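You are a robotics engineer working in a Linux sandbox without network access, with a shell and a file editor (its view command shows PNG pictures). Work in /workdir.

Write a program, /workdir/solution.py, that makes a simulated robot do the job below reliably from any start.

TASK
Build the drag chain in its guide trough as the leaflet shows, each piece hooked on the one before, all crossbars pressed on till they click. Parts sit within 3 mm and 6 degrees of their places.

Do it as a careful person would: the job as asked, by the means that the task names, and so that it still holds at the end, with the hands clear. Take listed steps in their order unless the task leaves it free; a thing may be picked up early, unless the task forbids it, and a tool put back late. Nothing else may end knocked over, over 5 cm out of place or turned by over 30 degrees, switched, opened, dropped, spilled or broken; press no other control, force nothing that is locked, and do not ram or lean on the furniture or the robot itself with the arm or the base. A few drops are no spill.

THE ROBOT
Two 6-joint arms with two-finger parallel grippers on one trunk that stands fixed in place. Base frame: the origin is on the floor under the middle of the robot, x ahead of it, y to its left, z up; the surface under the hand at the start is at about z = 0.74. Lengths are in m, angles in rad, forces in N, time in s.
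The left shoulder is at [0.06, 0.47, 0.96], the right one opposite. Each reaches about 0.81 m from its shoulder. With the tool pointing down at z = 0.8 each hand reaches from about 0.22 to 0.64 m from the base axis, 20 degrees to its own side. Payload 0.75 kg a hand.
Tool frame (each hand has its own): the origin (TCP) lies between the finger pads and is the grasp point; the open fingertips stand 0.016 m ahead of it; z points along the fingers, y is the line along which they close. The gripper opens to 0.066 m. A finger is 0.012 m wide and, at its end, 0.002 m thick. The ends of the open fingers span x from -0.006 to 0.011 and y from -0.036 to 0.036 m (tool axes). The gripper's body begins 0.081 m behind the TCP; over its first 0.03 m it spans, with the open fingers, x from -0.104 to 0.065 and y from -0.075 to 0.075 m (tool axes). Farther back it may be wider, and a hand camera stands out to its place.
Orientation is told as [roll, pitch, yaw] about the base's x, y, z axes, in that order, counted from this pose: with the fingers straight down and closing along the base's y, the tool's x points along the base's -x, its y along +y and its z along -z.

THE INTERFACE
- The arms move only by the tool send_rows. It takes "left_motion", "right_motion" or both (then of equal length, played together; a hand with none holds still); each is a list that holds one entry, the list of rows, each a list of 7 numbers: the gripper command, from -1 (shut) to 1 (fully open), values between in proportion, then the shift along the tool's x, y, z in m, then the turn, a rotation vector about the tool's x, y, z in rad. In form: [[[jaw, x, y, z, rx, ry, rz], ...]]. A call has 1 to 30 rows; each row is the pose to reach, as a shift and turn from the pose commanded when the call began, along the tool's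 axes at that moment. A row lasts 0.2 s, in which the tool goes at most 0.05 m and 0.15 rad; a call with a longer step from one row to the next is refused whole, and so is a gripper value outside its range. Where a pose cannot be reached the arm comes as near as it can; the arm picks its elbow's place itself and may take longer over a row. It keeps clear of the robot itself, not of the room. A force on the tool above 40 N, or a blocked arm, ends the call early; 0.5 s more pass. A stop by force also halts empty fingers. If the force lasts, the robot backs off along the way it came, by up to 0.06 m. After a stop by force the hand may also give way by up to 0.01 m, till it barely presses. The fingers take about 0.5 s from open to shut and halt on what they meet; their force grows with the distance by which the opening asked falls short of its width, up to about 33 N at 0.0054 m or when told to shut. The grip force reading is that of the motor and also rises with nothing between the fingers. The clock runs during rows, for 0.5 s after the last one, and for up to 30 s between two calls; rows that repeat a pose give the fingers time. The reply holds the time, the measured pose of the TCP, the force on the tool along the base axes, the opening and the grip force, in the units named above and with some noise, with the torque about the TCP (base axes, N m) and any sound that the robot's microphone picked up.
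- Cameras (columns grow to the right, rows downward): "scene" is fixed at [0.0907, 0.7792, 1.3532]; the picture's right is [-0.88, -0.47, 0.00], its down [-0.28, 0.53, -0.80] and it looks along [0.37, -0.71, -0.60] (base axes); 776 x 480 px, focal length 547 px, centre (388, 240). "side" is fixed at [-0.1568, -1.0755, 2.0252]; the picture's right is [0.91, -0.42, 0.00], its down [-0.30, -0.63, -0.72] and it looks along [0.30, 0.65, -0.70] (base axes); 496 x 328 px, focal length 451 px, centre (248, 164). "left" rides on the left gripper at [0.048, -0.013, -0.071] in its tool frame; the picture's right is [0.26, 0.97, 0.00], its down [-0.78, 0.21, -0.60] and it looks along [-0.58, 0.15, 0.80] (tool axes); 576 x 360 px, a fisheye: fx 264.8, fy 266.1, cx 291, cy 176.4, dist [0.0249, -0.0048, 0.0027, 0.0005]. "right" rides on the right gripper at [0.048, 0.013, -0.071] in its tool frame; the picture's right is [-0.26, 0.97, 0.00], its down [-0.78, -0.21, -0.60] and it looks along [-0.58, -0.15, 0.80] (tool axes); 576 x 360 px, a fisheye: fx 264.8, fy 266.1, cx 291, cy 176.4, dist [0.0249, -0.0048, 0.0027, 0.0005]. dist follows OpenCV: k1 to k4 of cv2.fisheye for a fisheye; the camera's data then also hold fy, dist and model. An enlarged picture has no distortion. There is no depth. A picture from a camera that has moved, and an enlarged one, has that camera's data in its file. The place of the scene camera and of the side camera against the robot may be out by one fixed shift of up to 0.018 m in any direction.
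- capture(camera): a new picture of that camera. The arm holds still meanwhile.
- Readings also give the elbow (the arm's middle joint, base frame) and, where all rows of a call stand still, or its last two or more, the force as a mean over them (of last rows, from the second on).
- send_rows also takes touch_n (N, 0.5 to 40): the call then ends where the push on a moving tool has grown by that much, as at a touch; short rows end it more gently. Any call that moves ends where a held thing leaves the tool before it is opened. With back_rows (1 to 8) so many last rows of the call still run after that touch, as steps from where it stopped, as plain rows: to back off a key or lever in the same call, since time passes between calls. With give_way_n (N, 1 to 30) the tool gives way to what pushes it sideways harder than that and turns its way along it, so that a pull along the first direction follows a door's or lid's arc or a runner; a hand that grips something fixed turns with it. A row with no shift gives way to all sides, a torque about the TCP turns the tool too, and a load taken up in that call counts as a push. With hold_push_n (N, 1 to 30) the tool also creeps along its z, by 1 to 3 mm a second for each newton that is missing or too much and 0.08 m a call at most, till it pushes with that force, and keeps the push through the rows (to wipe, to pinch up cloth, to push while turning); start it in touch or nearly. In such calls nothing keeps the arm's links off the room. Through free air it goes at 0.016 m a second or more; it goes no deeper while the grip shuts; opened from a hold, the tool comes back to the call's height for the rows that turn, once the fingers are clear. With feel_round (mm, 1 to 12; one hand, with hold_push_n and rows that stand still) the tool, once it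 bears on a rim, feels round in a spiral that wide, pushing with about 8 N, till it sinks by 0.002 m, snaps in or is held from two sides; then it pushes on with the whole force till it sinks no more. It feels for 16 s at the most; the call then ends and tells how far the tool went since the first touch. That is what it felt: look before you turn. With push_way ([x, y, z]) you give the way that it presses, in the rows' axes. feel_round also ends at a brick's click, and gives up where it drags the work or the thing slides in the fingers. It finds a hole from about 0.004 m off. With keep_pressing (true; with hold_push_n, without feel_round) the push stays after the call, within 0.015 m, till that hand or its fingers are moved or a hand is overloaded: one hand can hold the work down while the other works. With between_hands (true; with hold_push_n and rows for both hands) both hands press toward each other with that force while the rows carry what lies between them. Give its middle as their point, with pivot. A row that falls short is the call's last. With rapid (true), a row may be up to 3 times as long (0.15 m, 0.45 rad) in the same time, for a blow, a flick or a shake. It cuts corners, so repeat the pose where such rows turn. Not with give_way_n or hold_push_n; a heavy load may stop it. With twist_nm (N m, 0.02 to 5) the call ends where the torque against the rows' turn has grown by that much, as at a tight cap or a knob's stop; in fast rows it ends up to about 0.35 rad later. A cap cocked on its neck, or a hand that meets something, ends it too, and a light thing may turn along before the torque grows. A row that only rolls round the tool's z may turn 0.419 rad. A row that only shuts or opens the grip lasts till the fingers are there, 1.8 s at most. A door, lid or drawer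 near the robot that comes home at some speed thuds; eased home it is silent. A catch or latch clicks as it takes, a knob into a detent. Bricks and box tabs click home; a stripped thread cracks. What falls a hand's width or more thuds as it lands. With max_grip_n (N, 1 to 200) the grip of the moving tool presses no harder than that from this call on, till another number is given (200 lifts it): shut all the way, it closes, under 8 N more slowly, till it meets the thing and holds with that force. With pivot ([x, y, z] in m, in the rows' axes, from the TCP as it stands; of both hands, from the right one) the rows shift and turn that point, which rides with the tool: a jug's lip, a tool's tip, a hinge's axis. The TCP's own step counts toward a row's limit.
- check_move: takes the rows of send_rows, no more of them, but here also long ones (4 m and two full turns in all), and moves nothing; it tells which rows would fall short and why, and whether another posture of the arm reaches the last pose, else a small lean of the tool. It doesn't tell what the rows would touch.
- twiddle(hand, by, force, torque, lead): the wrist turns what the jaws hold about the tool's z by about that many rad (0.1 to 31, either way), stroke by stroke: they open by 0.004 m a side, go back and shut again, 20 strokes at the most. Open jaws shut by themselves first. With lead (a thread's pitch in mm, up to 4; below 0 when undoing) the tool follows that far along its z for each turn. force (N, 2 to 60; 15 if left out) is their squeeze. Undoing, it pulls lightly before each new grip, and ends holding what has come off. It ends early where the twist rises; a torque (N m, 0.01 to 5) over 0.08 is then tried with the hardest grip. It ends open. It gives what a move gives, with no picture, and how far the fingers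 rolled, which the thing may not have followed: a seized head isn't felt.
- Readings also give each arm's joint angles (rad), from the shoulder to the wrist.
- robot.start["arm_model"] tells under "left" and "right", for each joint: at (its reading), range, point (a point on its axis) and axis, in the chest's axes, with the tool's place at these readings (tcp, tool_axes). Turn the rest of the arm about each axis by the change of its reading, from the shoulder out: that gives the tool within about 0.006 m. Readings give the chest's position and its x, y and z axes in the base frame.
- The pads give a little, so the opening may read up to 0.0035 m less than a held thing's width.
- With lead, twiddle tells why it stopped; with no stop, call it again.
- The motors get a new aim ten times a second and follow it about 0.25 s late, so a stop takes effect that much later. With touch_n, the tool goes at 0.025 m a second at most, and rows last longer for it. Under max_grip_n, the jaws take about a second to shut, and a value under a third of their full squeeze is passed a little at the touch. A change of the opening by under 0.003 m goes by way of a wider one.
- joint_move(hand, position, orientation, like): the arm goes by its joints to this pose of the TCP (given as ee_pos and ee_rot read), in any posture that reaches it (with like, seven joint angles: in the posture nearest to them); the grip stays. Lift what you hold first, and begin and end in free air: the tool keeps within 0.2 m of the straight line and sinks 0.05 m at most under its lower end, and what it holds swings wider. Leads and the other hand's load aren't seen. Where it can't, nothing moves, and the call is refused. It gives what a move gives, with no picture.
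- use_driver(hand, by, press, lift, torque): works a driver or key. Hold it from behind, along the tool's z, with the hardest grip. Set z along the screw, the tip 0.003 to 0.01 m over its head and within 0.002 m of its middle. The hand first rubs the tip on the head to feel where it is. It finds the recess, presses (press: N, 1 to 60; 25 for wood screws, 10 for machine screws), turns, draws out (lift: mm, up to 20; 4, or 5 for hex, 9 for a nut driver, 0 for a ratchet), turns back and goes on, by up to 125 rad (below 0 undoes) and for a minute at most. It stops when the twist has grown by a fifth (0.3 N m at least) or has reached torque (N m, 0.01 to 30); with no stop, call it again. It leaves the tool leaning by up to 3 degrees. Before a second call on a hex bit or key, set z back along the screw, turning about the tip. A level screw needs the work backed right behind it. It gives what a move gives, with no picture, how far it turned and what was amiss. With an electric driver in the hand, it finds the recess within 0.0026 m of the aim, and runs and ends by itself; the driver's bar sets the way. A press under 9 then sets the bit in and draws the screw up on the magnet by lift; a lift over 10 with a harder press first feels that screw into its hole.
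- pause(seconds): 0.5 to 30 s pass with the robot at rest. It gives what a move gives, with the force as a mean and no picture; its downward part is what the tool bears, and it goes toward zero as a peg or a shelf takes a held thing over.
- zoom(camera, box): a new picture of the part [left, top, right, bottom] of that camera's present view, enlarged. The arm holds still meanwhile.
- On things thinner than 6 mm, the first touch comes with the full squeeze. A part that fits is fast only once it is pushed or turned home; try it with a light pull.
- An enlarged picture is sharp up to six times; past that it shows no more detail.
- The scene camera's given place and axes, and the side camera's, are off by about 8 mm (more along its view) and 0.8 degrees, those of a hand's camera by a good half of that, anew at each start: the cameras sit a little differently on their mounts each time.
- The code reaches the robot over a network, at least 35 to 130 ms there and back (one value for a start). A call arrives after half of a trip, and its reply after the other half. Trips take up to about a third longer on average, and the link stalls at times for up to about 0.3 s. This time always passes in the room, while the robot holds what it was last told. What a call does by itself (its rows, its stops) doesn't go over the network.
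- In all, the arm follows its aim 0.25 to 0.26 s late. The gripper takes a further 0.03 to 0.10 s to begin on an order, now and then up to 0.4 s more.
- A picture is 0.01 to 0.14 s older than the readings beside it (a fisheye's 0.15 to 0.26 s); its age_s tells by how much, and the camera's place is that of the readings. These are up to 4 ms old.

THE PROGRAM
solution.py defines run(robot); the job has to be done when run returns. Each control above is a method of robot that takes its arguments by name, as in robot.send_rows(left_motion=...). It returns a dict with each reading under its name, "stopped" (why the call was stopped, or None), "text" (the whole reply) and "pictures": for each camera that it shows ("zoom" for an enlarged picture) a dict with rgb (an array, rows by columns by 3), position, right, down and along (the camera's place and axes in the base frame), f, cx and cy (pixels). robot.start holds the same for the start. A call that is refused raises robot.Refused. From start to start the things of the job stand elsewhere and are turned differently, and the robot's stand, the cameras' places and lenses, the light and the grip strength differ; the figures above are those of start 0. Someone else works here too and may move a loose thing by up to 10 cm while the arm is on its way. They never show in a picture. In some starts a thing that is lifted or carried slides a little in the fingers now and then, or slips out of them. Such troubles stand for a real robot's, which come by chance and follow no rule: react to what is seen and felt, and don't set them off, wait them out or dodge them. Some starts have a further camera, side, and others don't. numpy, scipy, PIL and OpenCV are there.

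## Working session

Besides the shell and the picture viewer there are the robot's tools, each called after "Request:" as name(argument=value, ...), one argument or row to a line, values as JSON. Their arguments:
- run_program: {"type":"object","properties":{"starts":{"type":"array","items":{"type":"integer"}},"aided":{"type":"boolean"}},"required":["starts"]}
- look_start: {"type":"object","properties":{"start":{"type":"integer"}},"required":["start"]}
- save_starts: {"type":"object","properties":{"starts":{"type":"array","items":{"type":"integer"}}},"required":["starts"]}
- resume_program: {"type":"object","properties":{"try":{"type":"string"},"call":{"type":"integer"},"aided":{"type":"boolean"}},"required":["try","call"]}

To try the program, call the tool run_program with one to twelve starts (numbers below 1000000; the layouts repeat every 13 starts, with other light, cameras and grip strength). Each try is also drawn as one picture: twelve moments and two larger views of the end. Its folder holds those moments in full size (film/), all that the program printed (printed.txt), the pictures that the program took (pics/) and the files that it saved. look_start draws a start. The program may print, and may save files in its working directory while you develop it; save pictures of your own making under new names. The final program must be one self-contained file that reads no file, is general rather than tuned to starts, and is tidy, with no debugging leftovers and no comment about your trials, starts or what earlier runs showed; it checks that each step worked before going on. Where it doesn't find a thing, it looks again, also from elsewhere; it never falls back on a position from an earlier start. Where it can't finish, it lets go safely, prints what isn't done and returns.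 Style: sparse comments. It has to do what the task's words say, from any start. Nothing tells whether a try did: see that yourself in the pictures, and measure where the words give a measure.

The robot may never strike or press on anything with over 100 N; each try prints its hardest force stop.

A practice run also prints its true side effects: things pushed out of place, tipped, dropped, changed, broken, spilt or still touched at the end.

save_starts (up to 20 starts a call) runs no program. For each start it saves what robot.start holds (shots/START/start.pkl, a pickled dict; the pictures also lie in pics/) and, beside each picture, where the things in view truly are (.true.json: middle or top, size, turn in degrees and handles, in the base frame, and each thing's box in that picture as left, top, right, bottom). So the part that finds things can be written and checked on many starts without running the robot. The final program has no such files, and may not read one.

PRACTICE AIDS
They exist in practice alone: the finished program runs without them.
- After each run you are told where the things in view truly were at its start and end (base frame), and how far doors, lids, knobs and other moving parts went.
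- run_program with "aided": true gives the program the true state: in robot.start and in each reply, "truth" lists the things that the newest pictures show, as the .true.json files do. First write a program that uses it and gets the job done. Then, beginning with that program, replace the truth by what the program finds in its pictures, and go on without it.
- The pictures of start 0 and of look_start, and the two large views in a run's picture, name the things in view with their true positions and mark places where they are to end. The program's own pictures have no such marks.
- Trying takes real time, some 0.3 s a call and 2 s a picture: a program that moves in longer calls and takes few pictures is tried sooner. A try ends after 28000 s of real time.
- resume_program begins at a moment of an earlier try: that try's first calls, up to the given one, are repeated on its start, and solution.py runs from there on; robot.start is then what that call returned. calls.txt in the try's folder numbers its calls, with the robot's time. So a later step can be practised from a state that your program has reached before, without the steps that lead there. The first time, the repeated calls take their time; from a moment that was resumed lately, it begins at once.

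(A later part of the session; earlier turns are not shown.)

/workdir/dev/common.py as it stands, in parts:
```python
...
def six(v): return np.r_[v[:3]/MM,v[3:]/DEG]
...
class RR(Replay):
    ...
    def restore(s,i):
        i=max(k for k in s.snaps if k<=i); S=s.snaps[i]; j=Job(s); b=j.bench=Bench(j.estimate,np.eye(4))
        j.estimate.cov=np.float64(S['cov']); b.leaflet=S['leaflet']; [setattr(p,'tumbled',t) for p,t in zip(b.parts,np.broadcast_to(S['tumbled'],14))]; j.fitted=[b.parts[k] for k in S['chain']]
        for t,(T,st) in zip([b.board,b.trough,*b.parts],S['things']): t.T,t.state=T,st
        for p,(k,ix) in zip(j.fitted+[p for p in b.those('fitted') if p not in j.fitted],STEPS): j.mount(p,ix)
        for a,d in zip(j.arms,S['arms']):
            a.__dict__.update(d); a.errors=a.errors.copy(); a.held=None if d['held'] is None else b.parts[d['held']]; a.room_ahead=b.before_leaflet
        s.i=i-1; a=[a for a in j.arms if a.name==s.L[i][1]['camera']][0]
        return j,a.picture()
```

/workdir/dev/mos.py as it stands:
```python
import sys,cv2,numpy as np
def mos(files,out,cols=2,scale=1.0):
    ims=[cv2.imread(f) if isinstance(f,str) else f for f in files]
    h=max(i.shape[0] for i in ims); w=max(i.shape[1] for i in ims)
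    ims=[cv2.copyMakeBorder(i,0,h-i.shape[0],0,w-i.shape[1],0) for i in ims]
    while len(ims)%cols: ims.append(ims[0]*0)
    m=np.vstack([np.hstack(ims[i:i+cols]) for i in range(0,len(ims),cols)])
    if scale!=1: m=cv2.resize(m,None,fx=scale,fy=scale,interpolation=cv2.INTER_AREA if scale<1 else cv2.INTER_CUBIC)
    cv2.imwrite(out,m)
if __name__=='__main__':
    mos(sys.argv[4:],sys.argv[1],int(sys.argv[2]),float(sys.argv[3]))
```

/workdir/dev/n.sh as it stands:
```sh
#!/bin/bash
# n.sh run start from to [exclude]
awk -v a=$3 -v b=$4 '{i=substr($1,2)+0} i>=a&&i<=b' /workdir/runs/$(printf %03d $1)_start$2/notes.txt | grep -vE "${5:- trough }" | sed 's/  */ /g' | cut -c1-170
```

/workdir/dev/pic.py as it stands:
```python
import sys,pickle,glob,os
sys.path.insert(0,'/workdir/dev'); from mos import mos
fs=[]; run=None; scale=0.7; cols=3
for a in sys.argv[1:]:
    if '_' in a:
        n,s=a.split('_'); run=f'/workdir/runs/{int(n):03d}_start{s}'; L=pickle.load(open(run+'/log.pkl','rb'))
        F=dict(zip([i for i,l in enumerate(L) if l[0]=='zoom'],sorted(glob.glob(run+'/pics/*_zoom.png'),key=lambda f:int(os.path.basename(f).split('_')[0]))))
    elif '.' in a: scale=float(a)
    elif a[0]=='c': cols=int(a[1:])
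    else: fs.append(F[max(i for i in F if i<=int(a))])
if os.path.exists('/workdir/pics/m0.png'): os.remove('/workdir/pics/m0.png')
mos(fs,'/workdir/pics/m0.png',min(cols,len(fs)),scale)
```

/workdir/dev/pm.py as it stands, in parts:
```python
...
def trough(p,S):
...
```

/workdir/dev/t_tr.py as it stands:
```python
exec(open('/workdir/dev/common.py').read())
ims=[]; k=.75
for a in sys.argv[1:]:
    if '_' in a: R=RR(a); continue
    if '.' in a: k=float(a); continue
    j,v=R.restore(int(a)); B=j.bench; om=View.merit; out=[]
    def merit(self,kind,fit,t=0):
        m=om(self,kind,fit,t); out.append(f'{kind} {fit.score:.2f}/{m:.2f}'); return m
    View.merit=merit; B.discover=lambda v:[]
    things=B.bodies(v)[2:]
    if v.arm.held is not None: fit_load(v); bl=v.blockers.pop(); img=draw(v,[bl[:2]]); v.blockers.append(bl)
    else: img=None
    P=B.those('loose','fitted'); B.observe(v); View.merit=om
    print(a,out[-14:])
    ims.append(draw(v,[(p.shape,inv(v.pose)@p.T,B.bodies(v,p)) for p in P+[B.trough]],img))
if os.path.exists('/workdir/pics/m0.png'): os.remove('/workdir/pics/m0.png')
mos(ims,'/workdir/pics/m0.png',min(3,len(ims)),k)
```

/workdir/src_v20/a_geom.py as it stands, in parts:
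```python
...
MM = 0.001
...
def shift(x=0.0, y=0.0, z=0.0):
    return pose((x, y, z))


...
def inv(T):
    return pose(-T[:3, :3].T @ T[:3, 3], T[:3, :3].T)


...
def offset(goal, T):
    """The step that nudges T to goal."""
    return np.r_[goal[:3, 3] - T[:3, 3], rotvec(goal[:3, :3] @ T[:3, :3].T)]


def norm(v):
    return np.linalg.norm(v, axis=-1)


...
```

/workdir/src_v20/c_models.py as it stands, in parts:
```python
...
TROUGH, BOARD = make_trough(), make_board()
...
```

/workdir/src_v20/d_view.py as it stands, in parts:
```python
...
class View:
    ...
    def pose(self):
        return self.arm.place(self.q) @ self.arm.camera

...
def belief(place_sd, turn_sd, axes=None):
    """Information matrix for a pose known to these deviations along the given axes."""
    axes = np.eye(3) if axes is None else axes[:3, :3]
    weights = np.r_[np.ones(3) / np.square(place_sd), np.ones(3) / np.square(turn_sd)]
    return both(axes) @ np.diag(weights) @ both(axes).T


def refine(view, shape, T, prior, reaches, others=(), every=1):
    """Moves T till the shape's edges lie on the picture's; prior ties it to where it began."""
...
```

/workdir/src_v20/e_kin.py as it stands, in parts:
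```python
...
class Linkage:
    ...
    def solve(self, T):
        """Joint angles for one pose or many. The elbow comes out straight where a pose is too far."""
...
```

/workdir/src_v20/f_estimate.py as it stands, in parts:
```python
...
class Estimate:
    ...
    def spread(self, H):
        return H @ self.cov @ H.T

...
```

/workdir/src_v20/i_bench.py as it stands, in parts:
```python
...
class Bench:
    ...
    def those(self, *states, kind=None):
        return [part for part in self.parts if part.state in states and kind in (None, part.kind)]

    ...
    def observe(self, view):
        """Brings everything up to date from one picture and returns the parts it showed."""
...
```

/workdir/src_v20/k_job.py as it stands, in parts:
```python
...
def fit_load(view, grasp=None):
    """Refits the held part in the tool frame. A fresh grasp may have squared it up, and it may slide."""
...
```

```bash
cd /workdir; grep -nE "STOPPED|HEARD|DOUBT|LOST|FITTED|MOVE|refit|RUMMAGE" runs/023_start178/notes.txt | sed 's/  */ /g' | cut -c1-125 | awk -F'[][]' '$2>380' | head -70
```

```text
276:[401] FITTED bar 1 [-0.4 0.4 1.8 -0.8 -0.0 -0.1] [48.8 -0.1 16.8] 1
277:[401] MOVE bar 2 left 0.0 [294.9 46.3 751.5] [ 0 0 13] w13 f[-0.0 -0.0 -90.0] p0 y0 r0
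278:[404] LOST bar [295.4 174.1 756.4]
304:[434] FITTED bar 2 [0.1 0.3 1.6 1.0 -1.2 0.1] [99.3 -0.5 16.6] 2
305:[434] MOVE bar 3 left 0.7 [304.0 173.8 756.0] [ 0 0 13] w13 f[-0.0 -0.0 -90.0] p20 y0 r0
311:[446] STOPPED stopped in row 15 (left hand): the held thing left the tool; the commanded pose is now the measured one
312:[446] HEARD thud
315:[448] MOVE bar 3 left 1.1 [302.6 291.8 751.2] [ 0 0 13] w13 f[0.0 0.0 90.0] p10 y0 r0
340:[479] FITTED bar 3 [-0.1 0.0 0.9 0.5 -0.1 0.1] [148.7 -0.5 15.9] 3
341:[479] MOVE bar 4 right 4.6 [367.8 -126.2 761.0] [ 0 0 13] w13 f[0.0 0.0 90.0] p30 y0 r0
381:[527] DOUBT link [481.1 -40.1 773.8] 1
382:[527] DOUBT bar [480.8 60.1 782.4] 1
384:[530] DOUBT bar [480.5 109.9 782.7] 1
417:[559] HEARD pop
418:[560] DOUBT link [481.0 -40.1 773.8] 2
419:[564] DOUBT bar [480.9 9.9 781.5] 1
420:[564] DOUBT link [480.9 10.0 773.7] 1
421:[564] DOUBT bar [480.8 59.9 782.4] 2
422:[564] DOUBT link [481.0 -40.1 773.8] 3
423:[564] DOUBT link [480.8 60.0 773.5] 1
424:[564] DOUBT bar [480.7 109.9 782.7] 2
427:[566] DOUBT bar [480.7 59.9 782.4] 3
428:[566] DOUBT link [480.8 10.0 773.7] 2
429:[566] DOUBT link [481.0 -40.0 773.8] 4
430:[566] DOUBT link [480.6 60.1 773.5] 2
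431:[566] DOUBT bar [480.4 110.0 782.7] 3
432:[566] DOUBT link [481.2 -90.0 773.8] 1
434:[568] DOUBT bar [480.7 59.9 782.4] 4
435:[568] DOUBT bar [480.3 110.0 782.7] 4
436:[568] DOUBT link [480.8 10.0 773.7] 3
437:[568] DOUBT link [480.3 110.1 773.5] 1
438:[568] LOST bar [470.8 44.0 760.6]
439:[568] DOUBT link [481.0 -40.0 773.8] 5
440:[568] DOUBT bar [481.2 159.5 783.2] 1
442:[570] DOUBT bar [480.7 59.9 782.4] 5
443:[570] DOUBT bar [480.3 110.0 782.7] 5
444:[570] DOUBT link [480.8 10.0 773.7] 4
445:[570] DOUBT link [480.3 110.1 773.5] 2
446:[570] DOUBT bar [481.2 159.5 783.2] 2
447:[570] DOUBT link [481.0 -40.0 773.8] 6
448:[570] DOUBT anchor [481.3 210.9 773.7] 1
450:[572] DOUBT bar [480.7 60.0 782.4] 6
451:[572] DOUBT bar [480.3 110.1 782.7] 6
452:[572] DOUBT link [480.6 60.2 773.5] 3
453:[572] DOUBT link [480.3 110.2 773.5] 3
454:[572] DOUBT bar [481.2 159.5 783.2] 3
455:[572] DOUBT link [480.8 10.0 773.7] 5
456:[572] DOUBT link [481.0 -40.0 773.8] 7
457:[572] DOUBT anchor [481.3 211.0 773.7] 2
458:[572] DOUBT link [481.2 -90.0 773.8] 2
461:[574] DOUBT bar [480.3 110.1 782.7] 7
462:[574] DOUBT link [480.6 60.2 773.5] 4
463:[574] DOUBT link [480.8 10.1 773.7] 6
464:[574] DOUBT link [480.3 110.2 773.5] 4
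465:[574] DOUBT bar [481.2 159.6 783.2] 4
466:[574] DOUBT link [481.0 -40.0 773.8] 8
467:[574] DOUBT anchor [481.3 211.0 773.7] 3
470:[576] DOUBT bar [480.3 110.1 782.7] 8
471:[576] DOUBT link [480.6 60.2 773.5] 5
472:[576] DOUBT link [480.3 110.2 773.5] 5
473:[576] DOUBT bar [481.2 159.6 783.2] 5
474:[576] DOUBT link [480.8 10.1 773.7] 7
475:[576] DOUBT link [481.0 -40.0 773.8] 9
476:[576] DOUBT anchor [481.3 211.0 773.7] 4
480:[578] DOUBT bar [480.4 110.1 782.7] 9
481:[578] DOUBT link [480.6 60.2 773.5] 6
482:[578] DOUBT link [480.8 10.1 773.6] 8
483:[578] DOUBT link [480.3 110.2 773.5] 6
484:[578] DOUBT link [481.0 -40.0 773.8] 10
485:[578] DOUBT bar [481.3 159.5 783.2] 6
```

```bash
cd /workdir; bash dev/n.sh 23 178 400 450 'sink|trough|sweep|right$'; echo; bash dev/n.sh 23 178 479 565 'trough'
```

```text
[401] found bar [293.6 175.3 755.4] 0.59
[401] FITTED bar 1 [-0.4 0.4 1.8 -0.8 -0.0 -0.1] [48.8 -0.1 16.8] 1
[401] MOVE bar 2 left 0.0 [294.9 46.3 751.5] [ 0 0 13] w13 f[-0.0 -0.0 -90.0] p0 y0 r0
[404] LOST bar [295.4 174.1 756.4]
[404] hover loose [0.1 -0.0 0.1 0.0 0.2 -0.0] [-1.0 -0.7 -1.2 -0.0 0.7 -0.0]
[406] found bar [304.0 174.3 756.4] 0.61
[406] hover loose [0.1 -0.0 0.2 0.1 0.2 -0.0] [2.4 -1.4 2.1 -0.2 -0.2 -0.2]
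[410] at 1.4 [-0.7 -0.1 -1.3 -0.5 -0.3 -0.2]
[411] gap 0.0118 [-0.7 1.2 0.8]
[413] load 0.68 [1.0 -0.1 -0.3 -1.0 -0.7 -0.2] 0.0118
[416] load 0.71 [0.3 0.8 2.7 -0.7 0.4 -0.4] 0.0118
[418] load 0.71 [0.2 -0.1 -0.3 -0.1 0.5 -0.1] 0.0118
[418] line -1 [1.5 0.4 -8.9 0.0 -0.1 0.3]
[434] FITTED bar 2 [0.1 0.3 1.6 1.0 -1.2 0.1] [99.3 -0.5 16.6] 2
[434] MOVE bar 3 left 0.7 [304.0 173.8 756.0] [ 0 0 13] w13 f[-0.0 -0.0 -90.0] p20 y0 r0
[436] hover loose [0.3 -0.0 0.0 0.2 -0.4 0.3] [-1.0 1.1 -4.4 0.6 0.3 0.4]
[438] hover loose [0.3 -0.1 -0.0 0.1 -0.2 0.1] [-0.4 0.5 -3.1 0.2 0.8 0.2]
[442] at 1.3 [0.5 0.3 -1.3 0.2 0.8 0.3]
[443] gap 0.0119 [-0.7 0.6 1.7]
[445] load 0.61 [0.2 -0.0 -0.3 0.4 -0.0 0.6] 0.0119
[446] STOPPED stopped in row 15 (left hand): the held thing left the tool; the commanded pose is now the measured one
[446] HEARD thud
[446] SEARCH ['bar'] 0.41 0.1
[448] found bar [408.4 39.4 756.5] 0.57
[448] MOVE bar 3 left 1.1 [302.6 291.8 751.2] [ 0 0 13] w13 f[0.0 0.0 90.0] p10 y0 r0
[450] hover loose [0.1 0.0 -0.0 0.2 -0.5 0.1] [-0.5 1.1 -1.1 0.6 -0.6 0.8]

[479] FITTED bar 3 [-0.1 0.0 0.9 0.5 -0.1 0.1] [148.7 -0.5 15.9] 3
[479] MOVE bar 4 right 4.6 [367.8 -126.2 761.0] [ 0 0 13] w13 f[0.0 0.0 90.0] p30 y0 r0
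[484] hover loose [0.1 -0.0 -0.0 0.1 -0.2 -0.0] [0.4 -1.2 -0.6 0.5 -0.1 -0.2]
[486] hover loose [0.1 -0.0 -0.0 0.2 -0.3 -0.0] [-1.4 -2.1 -2.0 0.3 -0.0 -0.2]
[490] at 1.5 [0.9 -0.7 -0.9 0.3 0.1 -0.0]
[491] gap 0.012 [0.1 0.9 0.8]
[493] load 0.6 [2.3 0.3 -0.9 -1.1 0.1 -0.2] 0.012
[495] slid? 0.52 0.77 [-1.8 -1.9 0.1 6.5 -5.5 2.5]
[495] load 0.77 [-1.8 -1.9 0.1 6.5 -5.5 2.5] 0.012
[497] load 0.79 [0.1 0.1 -0.2 -0.0 0.0 0.1] 0.012
[497] line 1 [-0.2 2.3 -9.0 0.3 -0.5 -0.0]
[497] sink 0 [2.3 0.1 29.8] [0.0 0.0 0.0] 0
[498] sink 0 [0.7 1.7 25.8] [0.3 0.3 0.4] 0
[499] sink 0 [-1.4 0.8 21.5] [0.9 0.8 -0.1] 0
[500] sink 0 [-2.2 0.9 17.4] [0.2 0.1 -0.6] 0
[501] sink 0 [-2.7 0.6 13.2] [-0.2 -0.3 1.3] 0
[502] sink 0 [-3.5 1.1 11.3] [-0.5 0.5 0.1] 0
[503] sink 0 [-4.2 1.5 11.7] [-1.2 1.0 3.5] 0
[504] sink 1 [-6.2 1.9 11.6] [-4.0 2.5 3.8] 0
[505] sink 2 [-6.2 1.5 11.6] [-3.2 2.1 5.2] 0
[506] sink 3 [-5.1 0.8 10.7] [-4.5 2.8 5.9] 0
[506] sweep
[506] sink 3 [-5.1 0.8 10.7] [-4.5 2.8 5.9] 0
[507] sink 3 [-4.9 0.7 10.5] [-7.8 4.8 7.6] 0
[508] sink 3 [-3.8 -0.6 10.6] [-10.1 6.3 6.7] 0
[509] right
[510] sink 3 [-3.1 -0.4 11.4] [-3.0 2.5 5.9] 0
[511] sink 3 [-2.7 -0.1 11.3] [-5.8 4.5 6.8] 0
[512] sink 3 [-3.1 0.7 10.4] [-6.3 3.6 10.8] 0
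[513] sink 3 [-2.9 0.7 10.3] [-6.4 2.8 8.4] 0
[514] sink 3 [-2.6 0.8 10.3] [-4.9 2.5 7.3] 0
[515] sink 3 [-2.0 0.7 10.3] [-4.2 2.4 7.7] 0
[516] sink 3 [-1.5 0.7 10.2] [-2.1 -0.1 8.7] 0
[517] sink 3 [-1.4 0.9 10.2] [0.2 -0.1 7.6] 0
[518] sink 3 [-1.4 1.0 10.1] [-2.2 0.1 7.1] 0
[519] sink 3 [-1.5 1.4 10.0] [0.5 -1.3 9.7] 0
[520] sink 3 [-1.7 1.9 10.1] [-0.5 -0.9 11.0] 0
[521] sink 3 [-1.6 1.9 9.9] [-1.7 -0.3 11.4] 0
[522] sink 3 [-1.4 2.0 9.9] [-3.5 1.2 11.8] 0
[523] sink 3 [-1.2 2.2 9.6] [-1.2 -0.6 15.0] 0
[527] load 0.78 [-0.0 -0.1 -0.2 -0.1 -0.1 0.0] 0.0121
[527] DOUBT link [481.1 -40.1 773.8] 1
[527] DOUBT bar [480.8 60.1 782.4] 1
[530] load 0.78 [-0.6 -0.2 0.3 -0.2 -0.2 0.4] 0.012
[530] DOUBT bar [480.5 109.9 782.7] 1
[530] line 1 [2.0 1.9 -10.1 0.3 -0.6 0.2]
[530] sink 0 [2.0 -2.1 31.0] [0.0 0.0 0.0] 0
[531] sink 0 [-5.1 -0.5 30.5] [-2.0 0.8 1.5] 0
[532] sink 0 [-5.8 -0.7 30.5] [-0.1 -0.8 4.0] 0
[533] sink 1 [-8.1 -0.5 30.0] [-1.9 -0.2 4.2] 0
[534] sink 2 [-8.4 -0.8 29.4] [-5.4 2.1 3.7] 0
[535] sink 2 [-8.7 -0.9 28.9] [-5.9 0.5 7.9] 0
[536] sink 3 [0.2 -2.1 16.2] [-4.8 3.2 -4.6] 0
[537] sink 3 [-1.1 -1.1 15.3] [2.1 -1.0 -0.8] 0
[538] sink 3 [-3.0 -1.3 14.5] [3.9 -4.2 2.8] 0
[539] sink 3 [-4.0 -2.2 6.0] [0.1 -0.3 -2.8] 0
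[540] sink 3 [-4.7 -2.1 5.0] [2.9 -4.1 0.8] 0
[541] sink 3 [-5.1 -2.1 4.9] [2.6 -5.0 2.7] 0
[541] sweep
[541] sink 3 [-5.1 -2.1 4.9] [2.6 -5.0 2.7] 0
[542] sink 3 [-6.4 -1.9 4.7] [0.9 -5.4 2.3] 0
[543] sink 3 [-7.3 -1.9 4.2] [-1.0 -3.8 4.6] 0
[544] sink 3 [-8.2 -2.4 3.1] [-5.4 -2.3 5.7] 0
[544] right
[545] sink 3 [-8.9 -3.0 2.5] [-7.0 0.8 0.9] 0
[546] sink 3 [-8.5 -3.0 2.1] [-12.4 3.2 3.9] 0
[547] sink 3 [-7.8 -3.2 1.9] [-16.1 5.4 4.2] 0
[548] sink 3 [-7.1 -3.1 1.7] [-16.7 5.7 5.5] 0
[549] sink 3 [-5.8 -3.1 1.5] [-17.3 4.9 6.7] 0
[550] sink 3 [-5.4 -3.1 1.5] [-17.4 4.8 7.8] 0
[551] sink 3 [-5.3 -2.9 1.6] [-17.8 3.6 9.1] 0
[552] sink 3 [-5.2 -2.9 1.6] [-16.8 1.5 9.5] 0
[553] sink 3 [-5.1 -2.8 1.6] [-17.2 1.7 11.6] 0
[554] sink 3 [-5.1 -2.7 1.6] [-15.7 0.3 13.7] 0
[555] sink 3 [-4.9 -2.5 1.6] [-19.4 2.1 14.2] 0
[557] load 0.72 [-0.1 -0.0 -0.7 -0.9 -0.4 1.9] 0.0121
[557] firm bar [-0.1 -0.0 -0.7 -0.9 -0.4 1.9]
[559] HEARD pop
[560] DOUBT link [481.0 -40.1 773.8] 2
[564] DOUBT bar [480.9 9.9 781.5] 1
[564] DOUBT link [480.9 10.0 773.7] 1
[564] DOUBT bar [480.8 59.9 782.4] 2
[564] DOUBT link [481.0 -40.1 773.8] 3
[564] DOUBT link [480.8 60.0 773.5] 1
[564] DOUBT bar [480.7 109.9 782.7] 2
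[564] SEARCH ['bar'] 0.48 0.01
```

```bash
cd /workdir; python3 dev/t_tr.py 23_178 444 448 479 495 527 530 533 560 564 0.72 | cut -c1-200; cat runs/023_start180/notes.txt; ls -la --time-style=full-iso runs/023_start*/notes.txt | awk '{print $7,$9}' | cut -c1-8,19-
```

```text
444 ['board 0.63/0.63', 'bar 0.79/0.74']
448 ['board 0.89/0.89', 'trough 0.52/0.52', 'bar 0.85/0.80', 'bar 0.75/0.70', 'link 0.66/0.74', 'link 0.61/0.69', 'link 0.63/0.71', 'anchor 0.67/0.67', 'link 0.69/0.77']
479 ['board 0.72/0.72', 'trough 0.62/0.62', 'bar 0.89/0.84', 'bar 0.70/0.65', 'link 0.68/0.76', 'link 0.57/0.65', 'link 0.68/0.76', 'link 0.71/0.79', 'bar 0.86/0.81', 'link 0.76/0.84']
495 ['bar 0.55/0.50', 'bar 0.54/0.49', 'bar 0.32/0.27', 'board 0.68/0.68', 'trough 0.80/0.80', 'link 0.61/0.69', 'link 0.64/0.72', 'bar 0.65/0.60', 'link 0.67/0.75', 'bar 0.83/0.78', 'bar 0.63/0.58', 
527 ['bar 0.83/0.78', 'board 0.70/0.70', 'link 0.12/0.20', 'link 0.17/0.25', 'bar 0.02/-0.03', 'link 0.09/0.17', 'link 0.07/0.15', 'bar 0.75/0.61', 'bar 0.39/0.34', 'link 0.24/0.32', 'link 0.29/0.37',
530 ['bar 0.83/0.78', 'board 0.69/0.69', 'link 0.29/0.37', 'link 0.15/0.23', 'bar 0.35/0.30', 'link 0.16/0.24', 'bar 0.88/0.83', 'bar 0.22/0.17', 'link 0.19/0.27', 'bar 0.63/0.58']
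533 ['bar 0.83/0.78', 'board 0.69/0.69', 'link 0.29/0.37', 'link 0.15/0.23', 'bar 0.35/0.30', 'link 0.16/0.24', 'bar 0.88/0.83', 'bar 0.22/0.17', 'link 0.19/0.27', 'bar 0.63/0.58']
560 ['trough 0.22/0.22', 'link 0.06/0.13', 'bar 0.09/0.03', 'link 0.11/0.17', 'link 0.11/0.17', 'bar 0.11/0.06', 'link 0.15/0.23', 'link 0.08/0.14']
564 ['link 0.18/0.24', 'link 0.22/0.30', 'link 0.22/0.28', 'bar 0.27/0.18', 'link 0.18/0.26', 'bar 0.80/0.75', 'bar 0.13/0.06', 'link 0.35/0.43', 'bar 0.18/-0.05', 'link 0.19/0.27', 'bar 0.38/0.05', '
[16] fingers right 0.85
[33] fingers left 0.92
[33] kit 0.66
[33] found anchor [565.3 -52.4 767.0] 0.78
[33] found bar [306.2 51.2 755.9] 0.67
[33] found bar [326.0 -34.5 760.8] 0.8
[33] found end [569.9 -167.7 767.3] 0.71
[33] found bar [639.0 -323.4 754.7] 0.63
[33] found link [493.1 -395.8 767.0] 0.72
[33] found bar [549.4 -322.5 760.5] 0.66
[33] found bar [398.4 -273.5 760.5] 0.68
[33] found link [336.0 -418.5 766.9] 0.7
[33] found bar [325.9 -284.3 760.5] 0.84
[33] found link [615.5 -439.2 767.1] 0.72
[33] found link [538.3 298.6 765.0] 0.64
[33] found link [614.6 167.8 767.7] 0.65
[33] found link [342.0 266.4 767.2] 0.61
20:08:40 runs/023_start169/notes.txt
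20:08:43 runs/023_start170/notes.txt
20:12:33 runs/023_start171/notes.txt
20:08:54 runs/023_start172/notes.txt
20:10:06 runs/023_start174/notes.txt
20:07:45 runs/023_start175/notes.txt
20:09:24 runs/023_start176/notes.txt
20:11:38 runs/023_start177/notes.txt
21:41:24 runs/023_start178/notes.txt
20:15:27 runs/023_start179/notes.txt
19:47:37 runs/023_start180/notes.txt
20:13:21 runs/023_start181/notes.txt
```

View /workdir/pics/m0.png

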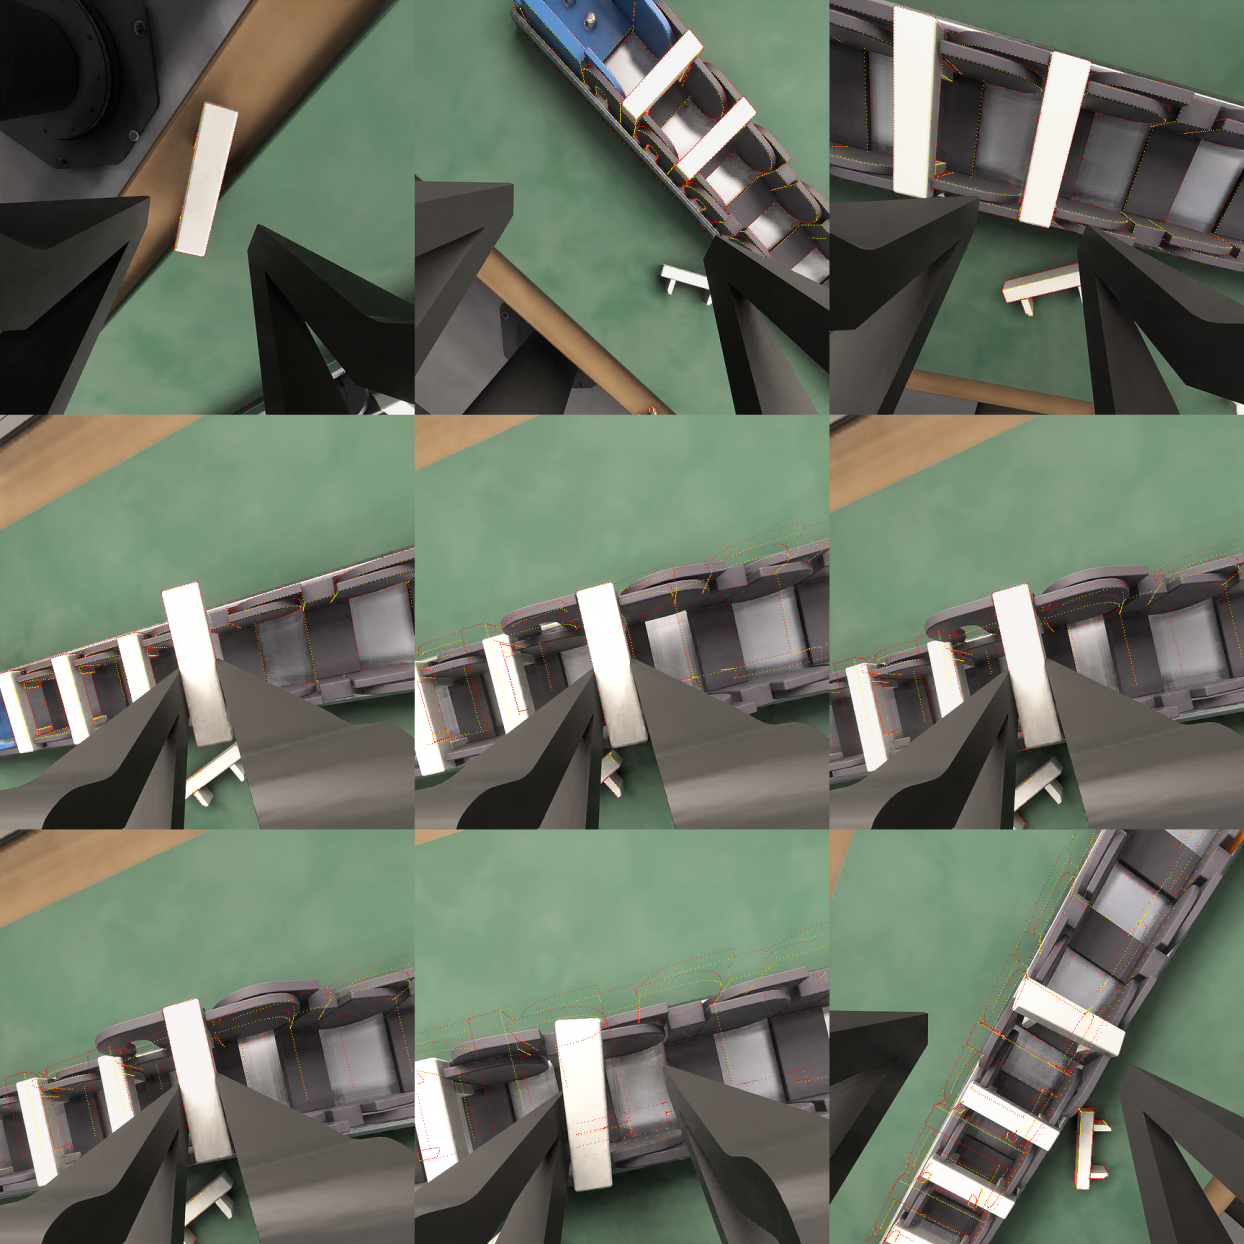

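```bash
cd /workdir; cat > dev/barstat.py <<'E'
import re,glob,sys,numpy as np
np.set_printoptions(precision=1,suppress=True,linewidth=170)
rows=[]
for f in sorted(glob.glob(f'/workdir/runs/{sys.argv[1]}_start*/notes.txt')):
    L=open(f).read().split('\n'); 
    P=lambda l:[float(x) for x in re.findall(r'-?\d+\.?\d*',l)]
    for i,l in enumerate(L):
        if l.endswith('sweep'):
            k=i
            while ' line ' not in L[k]: k-=1
            way=P(L[k])[1]; rim=P(L[i-1]); j=i+1; sw=[]
            while 'sink' in L[j]: sw.append(P(L[j])); j+=1
            pr=[]; j+='right' in L[j]
            while 'sink' in L[j]: pr.append(P(L[j])); j+=1
            e=sw[-1]; last=(pr or sw)[-1]
            rows.append((int(f.split('/')[3][:3]),int(f.split('start')[1].split('/')[0]),rim[0],rim[1],way*rim[2],rim[4],rim[7],len(sw),way*e[2],e[4],-way*e[5],len(pr),last[4],last[7],last[8]))
R=np.array(rows); print(len(R),'run start call stirs x0 rim load nsweep x_end h_end f_end npress h load click')
for c,n in ((3,'stirs'),(4,'x0'),(5,'rim'),(7,'nsweep'),(8,'x_end'),(9,'h_end'),(10,'f_end'),(11,'npress'),(13,'load')): print(n,np.percentile(R[:,c],[0,2,10,50,90,98,100]))
print(R[(R[:,3]>0)|(R[:,9]>7)|(R[:,14]<1)])
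E
python3 dev/barstat.py '0[12][89123]'
```

```text
188 run start call stirs x0 rim load nsweep x_end h_end f_end npress h load click
stirs [0.  0.  0.  0.  1.  3.3 5. ]
x0 [-7.1 -6.9 -6.3 -5.  -3.1 -2.1 -1.3]
rim [ 0.4  6.7  7.3  8.2  9.7 10.6 10.8]
nsweep [ 1.  3.  4.  6.  8.  9. 10.]
x_end [-8.2 -2.2 -0.2  1.3  3.4  5.4  6.6]
h_end [ 0.4  2.6  3.4  4.6  6.3 10.5 11.2]
f_end [-2.5  1.7  3.4  6.6  9.7 10.6 11.7]
npress [ 1.   1.   1.   1.   2.   6.3 14. ]
load [-1.3 -0.1  1.   3.5 10.3 16.5 17.6]
[[ 18.  131.  513.    4.   -4.6   7.9   5.8   7.    0.9   3.6   5.6   1.    1.2  11.9   1. ]
 [ 18.  135.  390.    1.   -4.6   7.2   4.2   6.   -0.1   4.2   9.2   1.    1.6   1.3   1. ]
 [ 18.  142.  591.    1.   -3.6   7.6   5.2   6.    0.7   4.1   5.6   1.    2.1   7.    1. ]
 [ 18.  143.  430.    0.   -5.1  10.8   6.8   3.   -2.   10.    9.8   6.    3.3  12.3   1. ]
 [ 18.  145.  556.    1.   -2.1   3.4   2.1   1.   -2.1   3.4  -2.5   1.    2.6   1.9   1. ]
 [ 18.  149.  532.    2.   -2.9  10.6   7.5   9.    4.3   9.5   4.2   6.    6.1  17.6   0. ]
 [ 18.  149.  584.    1.   -4.6  10.4   4.8   9.    5.3  10.7   5.7   7.    6.2  16.8   0. ]
 [ 18.  149.  653.    2.   -5.2  10.6   6.5  10.    0.9  10.4   7.7   4.    6.   14.3   0. ]
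 [ 18.  149.  681.    0.   -3.5   7.5   3.3   9.   -0.1   5.    9.1   3.    3.7  16.6   0. ]
 [ 18.  149.  798.    2.   -1.3  10.6   5.7   8.    4.5  10.6   8.1   6.    9.5  14.1   0. ]
 [ 18.  149.  827.    3.   -2.7  10.3   6.3   9.    5.   10.1   6.6   6.    6.4  14.7   0. ]
 [ 18.  149.  900.    4.   -1.6  10.8  10.5   9.    4.7  11.2   8.6   3.    6.9  16.6   0. ]
 [ 18.  149.  925.    0.   -2.6   9.7   7.3   9.    5.5   7.8   5.9   5.    4.5  14.    0. ]
 [ 19.  149.  503.    1.   -4.    9.4   4.1   6.    0.2   4.8   7.7   1.    2.1   5.1   1. ]
 [ 21.  131.  793.    1.   -2.8   9.9   2.9   5.    2.3   7.8  10.1   2.    4.4   4.    1. ]
 [ 21.  142.  495.    1.   -4.1   9.1   4.4   5.    2.8   4.9   8.3   1.    2.2   3.4   1. ]
 [ 21.  150.  592.    1.   -3.6   7.9   7.2   4.    0.1   3.7   5.3   1.    2.9   4.6   1. ]
 [ 21.  150.  703.    1.   -4.3   8.    3.2   6.    0.8   5.    7.4   1.    3.6   5.    1. ]
 [ 21.  150.  958.    0.   -3.7   0.4   0.3   1.   -3.7   0.4  -0.5   1.   -6.3  -0.2   0. ]
 [ 22.  131.  372.    1.   -2.3   6.8   7.1   4.   -0.3   3.1   4.    1.    1.4   2.1   1. ]
 [ 22.  142.  390.    1.   -4.5   8.9   6.5   6.    2.7   5.7   6.6   1.    2.9   7.6   1. ]
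 [ 22.  142.  445.    0.   -6.1   9.    8.3   7.    2.2   7.3  10.    8.    0.8  16.4   0. ]
 [ 22.  150.  496.    1.   -4.7   8.7   2.9   5.    2.4   4.1   7.    1.    2.5   5.9   1. ]
 [ 22.  150.  672.    0.   -5.8   9.5   6.4   4.   -1.3   8.6  10.    4.    2.4   6.3   1. ]
 [ 22.  163.  334.    1.   -4.8   8.7   3.1   6.    2.5   5.2   5.7   1.    1.9   6.6   1. ]
 [ 22.  163.  503.    1.   -5.   10.2   5.5   5.    2.3   6.    7.6   1.    4.3   4.3   1. ]
 [ 23.  170.  444.    2.   -3.1   9.3   6.8   4.    3.6   5.7   8.2   1.    3.4   5.6   1. ]
 [ 23.  171.  593.    1.   -4.2   7.    4.6   4.    0.    3.7   7.7   1.    1.8   2.3   1. ]
 [ 23.  177.  395.    5.   -5.9   7.6   7.5   9.    1.7   3.9   7.1   1.    1.7   5.9   1. ]
 [ 23.  177.  505.    1.   -4.3   7.6   5.3   6.    2.3   5.4   9.    2.    2.3   3.3   1. ]
 [ 23.  178.  506.    3.   -5.1  10.7   5.9   3.   -3.8  10.6  10.1  14.    9.6  15.    0. ]
 [ 23.  178.  541.    3.   -5.1   4.9   2.7   4.   -8.2   3.1   5.4  11.    1.6  14.2   0. ]
 [ 23.  181.  611.    4.   -2.5   7.5   3.4   5.   -1.5   3.8   4.4   1.    1.8  10.3   1. ]]
```

```bash
cd /workdir; cat > dev/t_upd.py <<'E'
exec(open('/workdir/dev/common.py').read())
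R=RR(sys.argv[1])
for c in sys.argv[2:]:
    j,v=R.restore(int(c)); B=j.bench; print('--',c,'trough',B.trough.T[:3,3]/MM,'cam',v.pose[:3,3]/MM)
    if v.arm.held is not None: fit_load(v)
    ol=B.learn
    def learn(H,e,p,f,n):
        t=min([B.board,B.trough,*B.parts],key=lambda t:norm(offset(inv(v.pose)@t.T,e))); c0=v.pose; t0=B.trough.T; S=B.estimate.spread(H)
        d=offset(f.T,e); ol(H,e,p,f,n)
        print(t.kind,t.state,np.round(t.middle/MM),f'sc {f.score:.2f} n {f.count} recover {np.isscalar(p)} maha {np.sqrt(d@np.linalg.solve(S+np.diag(n**2),d)):.1f} cam',np.round(six(offset(v.pose,c0)),1),'tr',np.round(norm(offset(B.trough.T,t0)[:3])/MM,1))
    B.learn=learn; B.observe(v)
E
python3 dev/t_upd.py 23_178 527 530 560 564 566; cat src/f_estimate.py | sed -n 1,60p
```

```text
-- 527 trough [480.99  36.77 750.  ] cam [465.87 -19.05 909.63]
board loose [470.  38. 745.] sc 0.70 n 31 recover False maha 0.4 cam [-0.   0.  -0.1 -0.   0.   0. ] tr 0.0
bar loose [408.  40. 757.] sc 0.75 n 71 recover False maha 0.6 cam [-0.1 -0.1  0.  -0.  -0.   0. ] tr 0.0
-- 530 trough [480.98  36.78 750.  ] cam [467.28 -13.29 913.86]
board loose [470.  38. 745.] sc 0.69 n 59 recover False maha 0.3 cam [-0.  -0.  -0.1  0.   0.  -0. ] tr 0.0
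bar loose [408.  40. 757.] sc 0.88 n 56 recover False maha 0.6 cam [-0.  -0.2 -0.  -0.  -0.   0. ] tr 0.0
-- 560 trough [480.91  36.99 750.  ] cam [460.55 -36.79 891.29]
-- 564 trough [480.91  36.99 750.  ] cam [475.99   1.16 939.54]
bar loose [408.  40. 757.] sc 0.80 n 445 recover False maha 1.3 cam [-0.1 -0.6  0.1 -0.1 -0.1 -0. ] tr 0.0
link fitted [481. 160. 774.] sc 0.35 n 114 recover False maha 1.6 cam [-0.1  0.2 -0.3 -0.  -0.   0.1] tr 0.1
-- 566 trough [481.02  36.97 750.  ] cam [489.89   2.09 970.9 ]
board loose [470.  38. 745.] sc 0.67 n 51 recover False maha 0.6 cam [-0.  -0.1 -0.   0.  -0.  -0.1] tr 0.0
link fitted [480. 110. 774.] sc 0.35 n 336 recover False maha 1.8 cam [ 0.1  0.  -0.3 -0.1 -0.  -0.1] tr 0.0
bar loose [408.  40. 757.] sc 0.77 n 434 recover False maha 0.6 cam [ 0.   0.   0.1 -0.   0.  -0. ] tr 0.0
bar loose [471.  44. 761.] sc 0.59 n 241 recover False maha 1.0 cam [-0.  -0.1 -0.1  0.  -0.   0. ] tr 0.0
# ---------------------------------------------------------------- estimation

class Estimate:
    """A Kalman filter over the errors of both arms and the poses of all things."""

    def __init__(self):
        self.cov = np.zeros((0, 0))
        self.members = []

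    def enrol(self, member, deviations):
        slot = slice(len(self.cov), len(self.cov) + len(deviations))
        self.cov = np.pad(self.cov, (0, len(deviations)))
        self.members.append((member, slot))
        self.loosen(slot, deviations)
        return slot

    def loosen(self, slot, deviations, keep=1.0):
        self.cov[slot] *= keep
        self.cov[:, slot] *= keep
        self.cov[slot, slot] += np.diag(np.square(deviations))

    def rows(self, *blocks):
        H = np.zeros((len(blocks[0][1]), len(self.cov)))
        for slot, block in blocks:
            H[:, slot] += block
        return H

    def spread(self, H):
        return H @ self.cov @ H.T

    def update(self, H, information, pull):
        link = self.cov @ H.T
        gain = link @ np.linalg.inv(np.eye(len(H)) + information @ H @ link)
        self.cov -= gain @ information @ link.T
        self.cov = (self.cov + self.cov.T) / 2
        step = gain @ pull
        for member, slot in self.members:
            member.absorb(step[slot])


def deviations(place, angle):
    return np.r_[np.ones(3) * place, np.ones(3) * angle]


def lever(arm):
    """Carries a small motion over to a point that rides along at this offset."""
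    M = np.eye(6)
    M[:3, 3:] = np.cross(np.eye(3), arm).T
    return M


def both(R):
    return np.kron(np.eye(2), R[:3, :3])
```

```bash
cd /workdir; cat src/h_calibrate.py; sed -n 1,30p src/a_geom.py
```

```text
# ---------------------------------------------------------------- camera mount and board

def calibrate_camera(arm, views):
    """Finds where the camera sits from the fingers, which alone stay sharp in the mean of many views."""
    view = copy(views[0])
    view.block([])
    view.tone = np.mean([v.tone for v in views], 0)
    view.tone += 1.5 * norm(np.std([v.tone for v in views], 0))[..., None]
    fits = [fit_fingers(view, inv(arm.told_camera), reach) for reach in (35, 65, 110)]
    best = max(fits, key=lambda fit: fit.score)
    arm.camera = inv(best.T)
    for view in views:
        view.block([(make_fingers(view.gap), best.T, 0.7 * MM)])
    dbg('fingers', arm.name, round(best.score, 2)) #D
    return best.score > 0.55


def fit_fingers(view, T, first_reach):
    fingers = make_fingers(view.gap)
    for reach in (first_reach, 30, 20):
        points, pixels, normals, rim = view.visible(fingers, T)
        body = apply(inv(T), points)
        planes, misses = [], []
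        for side in SIDES:
            near = rim & (body[:, 2] > 0) & (body[:, 1] * side > 0)
            tip = apply(T, FINGERTIP + (0, side * view.gap / 2, 0))
            ray = view.ray(view.project(tip) + view.slide(pixels[near], normals[near], rim[near], reach)[0])
            planes.append(np.eye(3) - np.outer(ray, ray))
            misses.append(-planes[-1] @ tip)
        T = pose(np.linalg.lstsq(np.vstack(planes), np.hstack(misses), rcond=None)[0]) @ T
    return refine(view, Fingertips(fingers), T, belief(3 * MM, 0.005), (10, 6, 4, 3))


class Fingertips:
    def __init__(self, fingers):
        self.fingers = fingers

    def outline(self, eye, every=1):
        points, out, rim = self.fingers.outline(eye, every)
        keep = rim & (points[:, 2] > -12 * MM)
        return points[keep], out[keep], rim[keep]


class Shoreline:
    """Where the green of the board ends: at its rim and at the trough."""

    def __init__(self):
        rows = []
        for low, high, z, sign in ((BOARD_LOW, BOARD_HIGH, 0, 1), (-TROUGH_HALF, TROUGH_HALF, 13 * MM, -1)):
            corners = np.array([(low[0], low[1], z), (high[0], low[1], z), (high[0], high[1], z), (low[0], high[1], z)])
            for a, b in zip(corners, np.roll(corners, -1, 0)):
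                out = sign * unit(np.cross(b - a, UP))
                rows += [[*p, *out, *unit(b - a)] for p in np.linspace(a, b, int(norm(b - a) / (5 * MM)))[1:-1]]
        self.points, self.out, self.tangents = np.split(np.array(rows), 3, 1)

    def outline(self, eye, every=1):
        out = unit(np.cross(self.tangents, eye - self.points))
        return self.points, out * np.sign(dot(out, self.out))[:, None], np.ones(len(out), bool)


class GreenView(View):
    """A view whose only edges lead from green to something else."""

    def __init__(self, view):
        self.__dict__.update(view.__dict__)

    def edges_near(self, pixels, normals, reach, count=2):
        run = max(4, reach // 2)
        steps = np.arange(-reach - run - 1, reach + run + 2)
        sums = np.cumsum(self.sample(self.green, pixels[:, None] + steps[:, None] * normals[:, None]), 1)
        drop = (2 * sums[:, run:-run] - sums[:, :-2 * run] - sums[:, 2 * run:]) / run
        return crests(20 * drop, steps[run + 1:-run - 1] + 0.5, drop[:, 1:-1] > 0.6, count)


SHORELINE = Shoreline()


def plan_view(views, grid, layer):
    """The sum of a layer of the pictures at these points, and how many pictures show each."""
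    total, count = np.zeros((2, *grid.shape[:2]), np.float32)
    for view in views:
        pixels = view.project(apply(inv(view.pose), grid))
        seen = view.inside(pixels) * view.sample(view.clear, pixels)
        total += seen * view.sample(np.float32(layer(view)), pixels)
        count += seen
    return total, count


def rough_kit_pose(views):
    """Lays the green of all views on a plan of the table and matches the board against it."""
    grid = np.dstack(np.meshgrid(np.arange(-0.2, 1.1, 0.01), np.arange(-0.9, 0.9, 0.01), [BOARD_Z], indexing="ij"))
    total, count = plan_view(views, grid, lambda view: 2 * view.green - 1)
    half = 42
    patch = grid[:2 * half + 1, :2 * half + 1] - grid[half, half]
    matches = []
    for yaw in np.arange(0, 360, 2) * DEG:
        local = apply(turn(z=-yaw), patch)[..., :2]
        beyond = np.maximum(BOARD_LOW - local, local - BOARD_HIGH).max(-1)
        pattern = np.where(beyond < 0, 1 - 3 * (np.abs(local) < TROUGH_HALF).all(-1), -1.0 * (beyond < 0.03))
        match = cv2.matchTemplate(total / (count + 0.5), np.float32(pattern), cv2.TM_CCORR)
        i, j = np.unravel_index(match.argmax(), match.shape)
        matches.append((match[i, j] / np.abs(pattern).sum(), pose(grid[i + half, j + half]) @ turn(z=yaw)))
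    return max(matches, key=first)


"""Builds the drag chain: anchor, links, end bracket, then the crossbars.

Poses are 4x4 matrices. Things are located by fitting edge models to pictures.
"""
from contextlib import suppress
from copy import copy
from functools import cache, cached_property
from itertools import product, zip_longest

import cv2
import numpy as np
from scipy.spatial.transform import Rotation

MM = 0.001
DEG = np.pi / 180
UP = np.array([0.0, 0.0, 1.0])
HANDS = ("left", "right")


# ---------------------------------------------------------------- poses

def pose(position=(0, 0, 0), rotation=None):
    T = np.eye(4)
    T[:3, 3] = position
    if rotation is not None:
        T[:3, :3] = rotation
    return T


def rot(vector):
```

```bash
cd /workdir; cat > dev/t_trough.py <<'E'
exec(open('/workdir/dev/common.py').read())
R=RR(sys.argv[1]); ims=[]
for c in sys.argv[2:]:
    j,v=R.restore(int(c)); B=j.bench; back=inv(v.pose)
    if v.arm.held is not None: fit_load(v)
    out=[]
    for dx in range(-21,22,3):
        D=shift(dx*MM); oth=[(p.shape,back@D@p.T,0.) for p in B.those('fitted')]
        f=refine(v,TROUGH,back@D@B.trough.T,belief((5*MM,1*MM,.3*MM),(.002,.002,.03),back),(12,6,3),oth); out.append(f)
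    f=max(out,key=lambda f:f.score); print(c,round(f.score,2),f.count,six(offset(v.pose@f.T,B.trough.T)),[round(f.score,1) for f in out].__repr__().replace('np.float64','').replace('(','').replace(')',''))
E
python3 dev/t_trough.py 23_178 495 497 527 530 557 560 564 566 568 570; python3 dev/pic.py 23_178 497 527 530 557 560 566 0.85
```

```text
495 0.78 70 [-0.56 -0.    0.    0.   -0.   -0.27] [0.2, 0.2, 0.3, 0.4, 0.3, 0.4, 0.6, 0.8, 0.0, 0.0, 0.1, 0.2, 0.3, 0.3, 0.2]
497 0.51 55 [-8.07  0.   -0.01 -0.   -0.    0.43] [0.2, 0.3, 0.4, 0.2, 0.5, 0.0, 0.3, 0.0, 0.0, 0.0, 0.0, 0.0, 0.0, 0.2, 0.1]
527 0.44 14 [-5.19 -0.    0.    0.   -0.   -0.57] [0.2, 0.3, 0.4, 0.3, 0.3, 0.4, 0.0, 0.0, 0.0, 0.0, 0.1, 0.1, 0.1, 0.1, 0.0]
530 0.39 27 [-9.72  0.    0.01  0.   -0.   -1.  ] [0.2, 0.1, 0.3, 0.4, 0.4, 0.3, 0.2, 0.0, 0.0, 0.0, 0.0, 0.0, 0.0, 0.1, 0.0]
557 0.44 25 [-21.19  -0.    -0.    -0.     0.     0.78] [0.4, 0.0, 0.0, 0.0, 0.0, 0.0, 0.0, 0.0, 0.0, 0.0, 0.0, 0.0, 0.1, 0.0, 0.0]
560 0.36 29 [-5.11 -0.    0.02 -0.    0.   -0.5 ] [0.3, 0.1, 0.4, 0.3, 0.2, 0.4, 0.3, 0.2, 0.3, 0.2, 0.1, 0.1, 0.0, 0.0, 0.0]
564 0.63 180 [-11.71   0.    -0.06   0.02   0.    -0.87] [0.3, 0.4, 0.6, 0.6, 0.5, 0.3, 0.2, 0.3, 0.2, 0.3, 0.2, 0.2, 0.1, 0.0, 0.0]
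566 0.7 216 [-11.87  -0.    -0.04   0.02  -0.    -0.82] [0.3, 0.6, 0.7, 0.6, 0.6, 0.3, 0.2, 0.2, 0.2, 0.2, 0.2, 0.1, 0.1, 0.0, 0.0]
568 0.58 190 [-10.53  -0.     0.09  -0.04   0.    -0.66] [0.3, 0.3, 0.5, 0.6, 0.5, 0.4, 0.2, 0.2, 0.2, 0.2, 0.2, 0.2, 0.1, 0.0, 0.0]
570 0.45 376 [-11.05  -0.14  -0.25   0.06  -0.    -0.74] [0.3, 0.3, 0.4, 0.5, 0.4, 0.4, 0.3, 0.3, 0.1, 0.2, 0.2, 0.2, 0.2, 0.1, 0.1]
```

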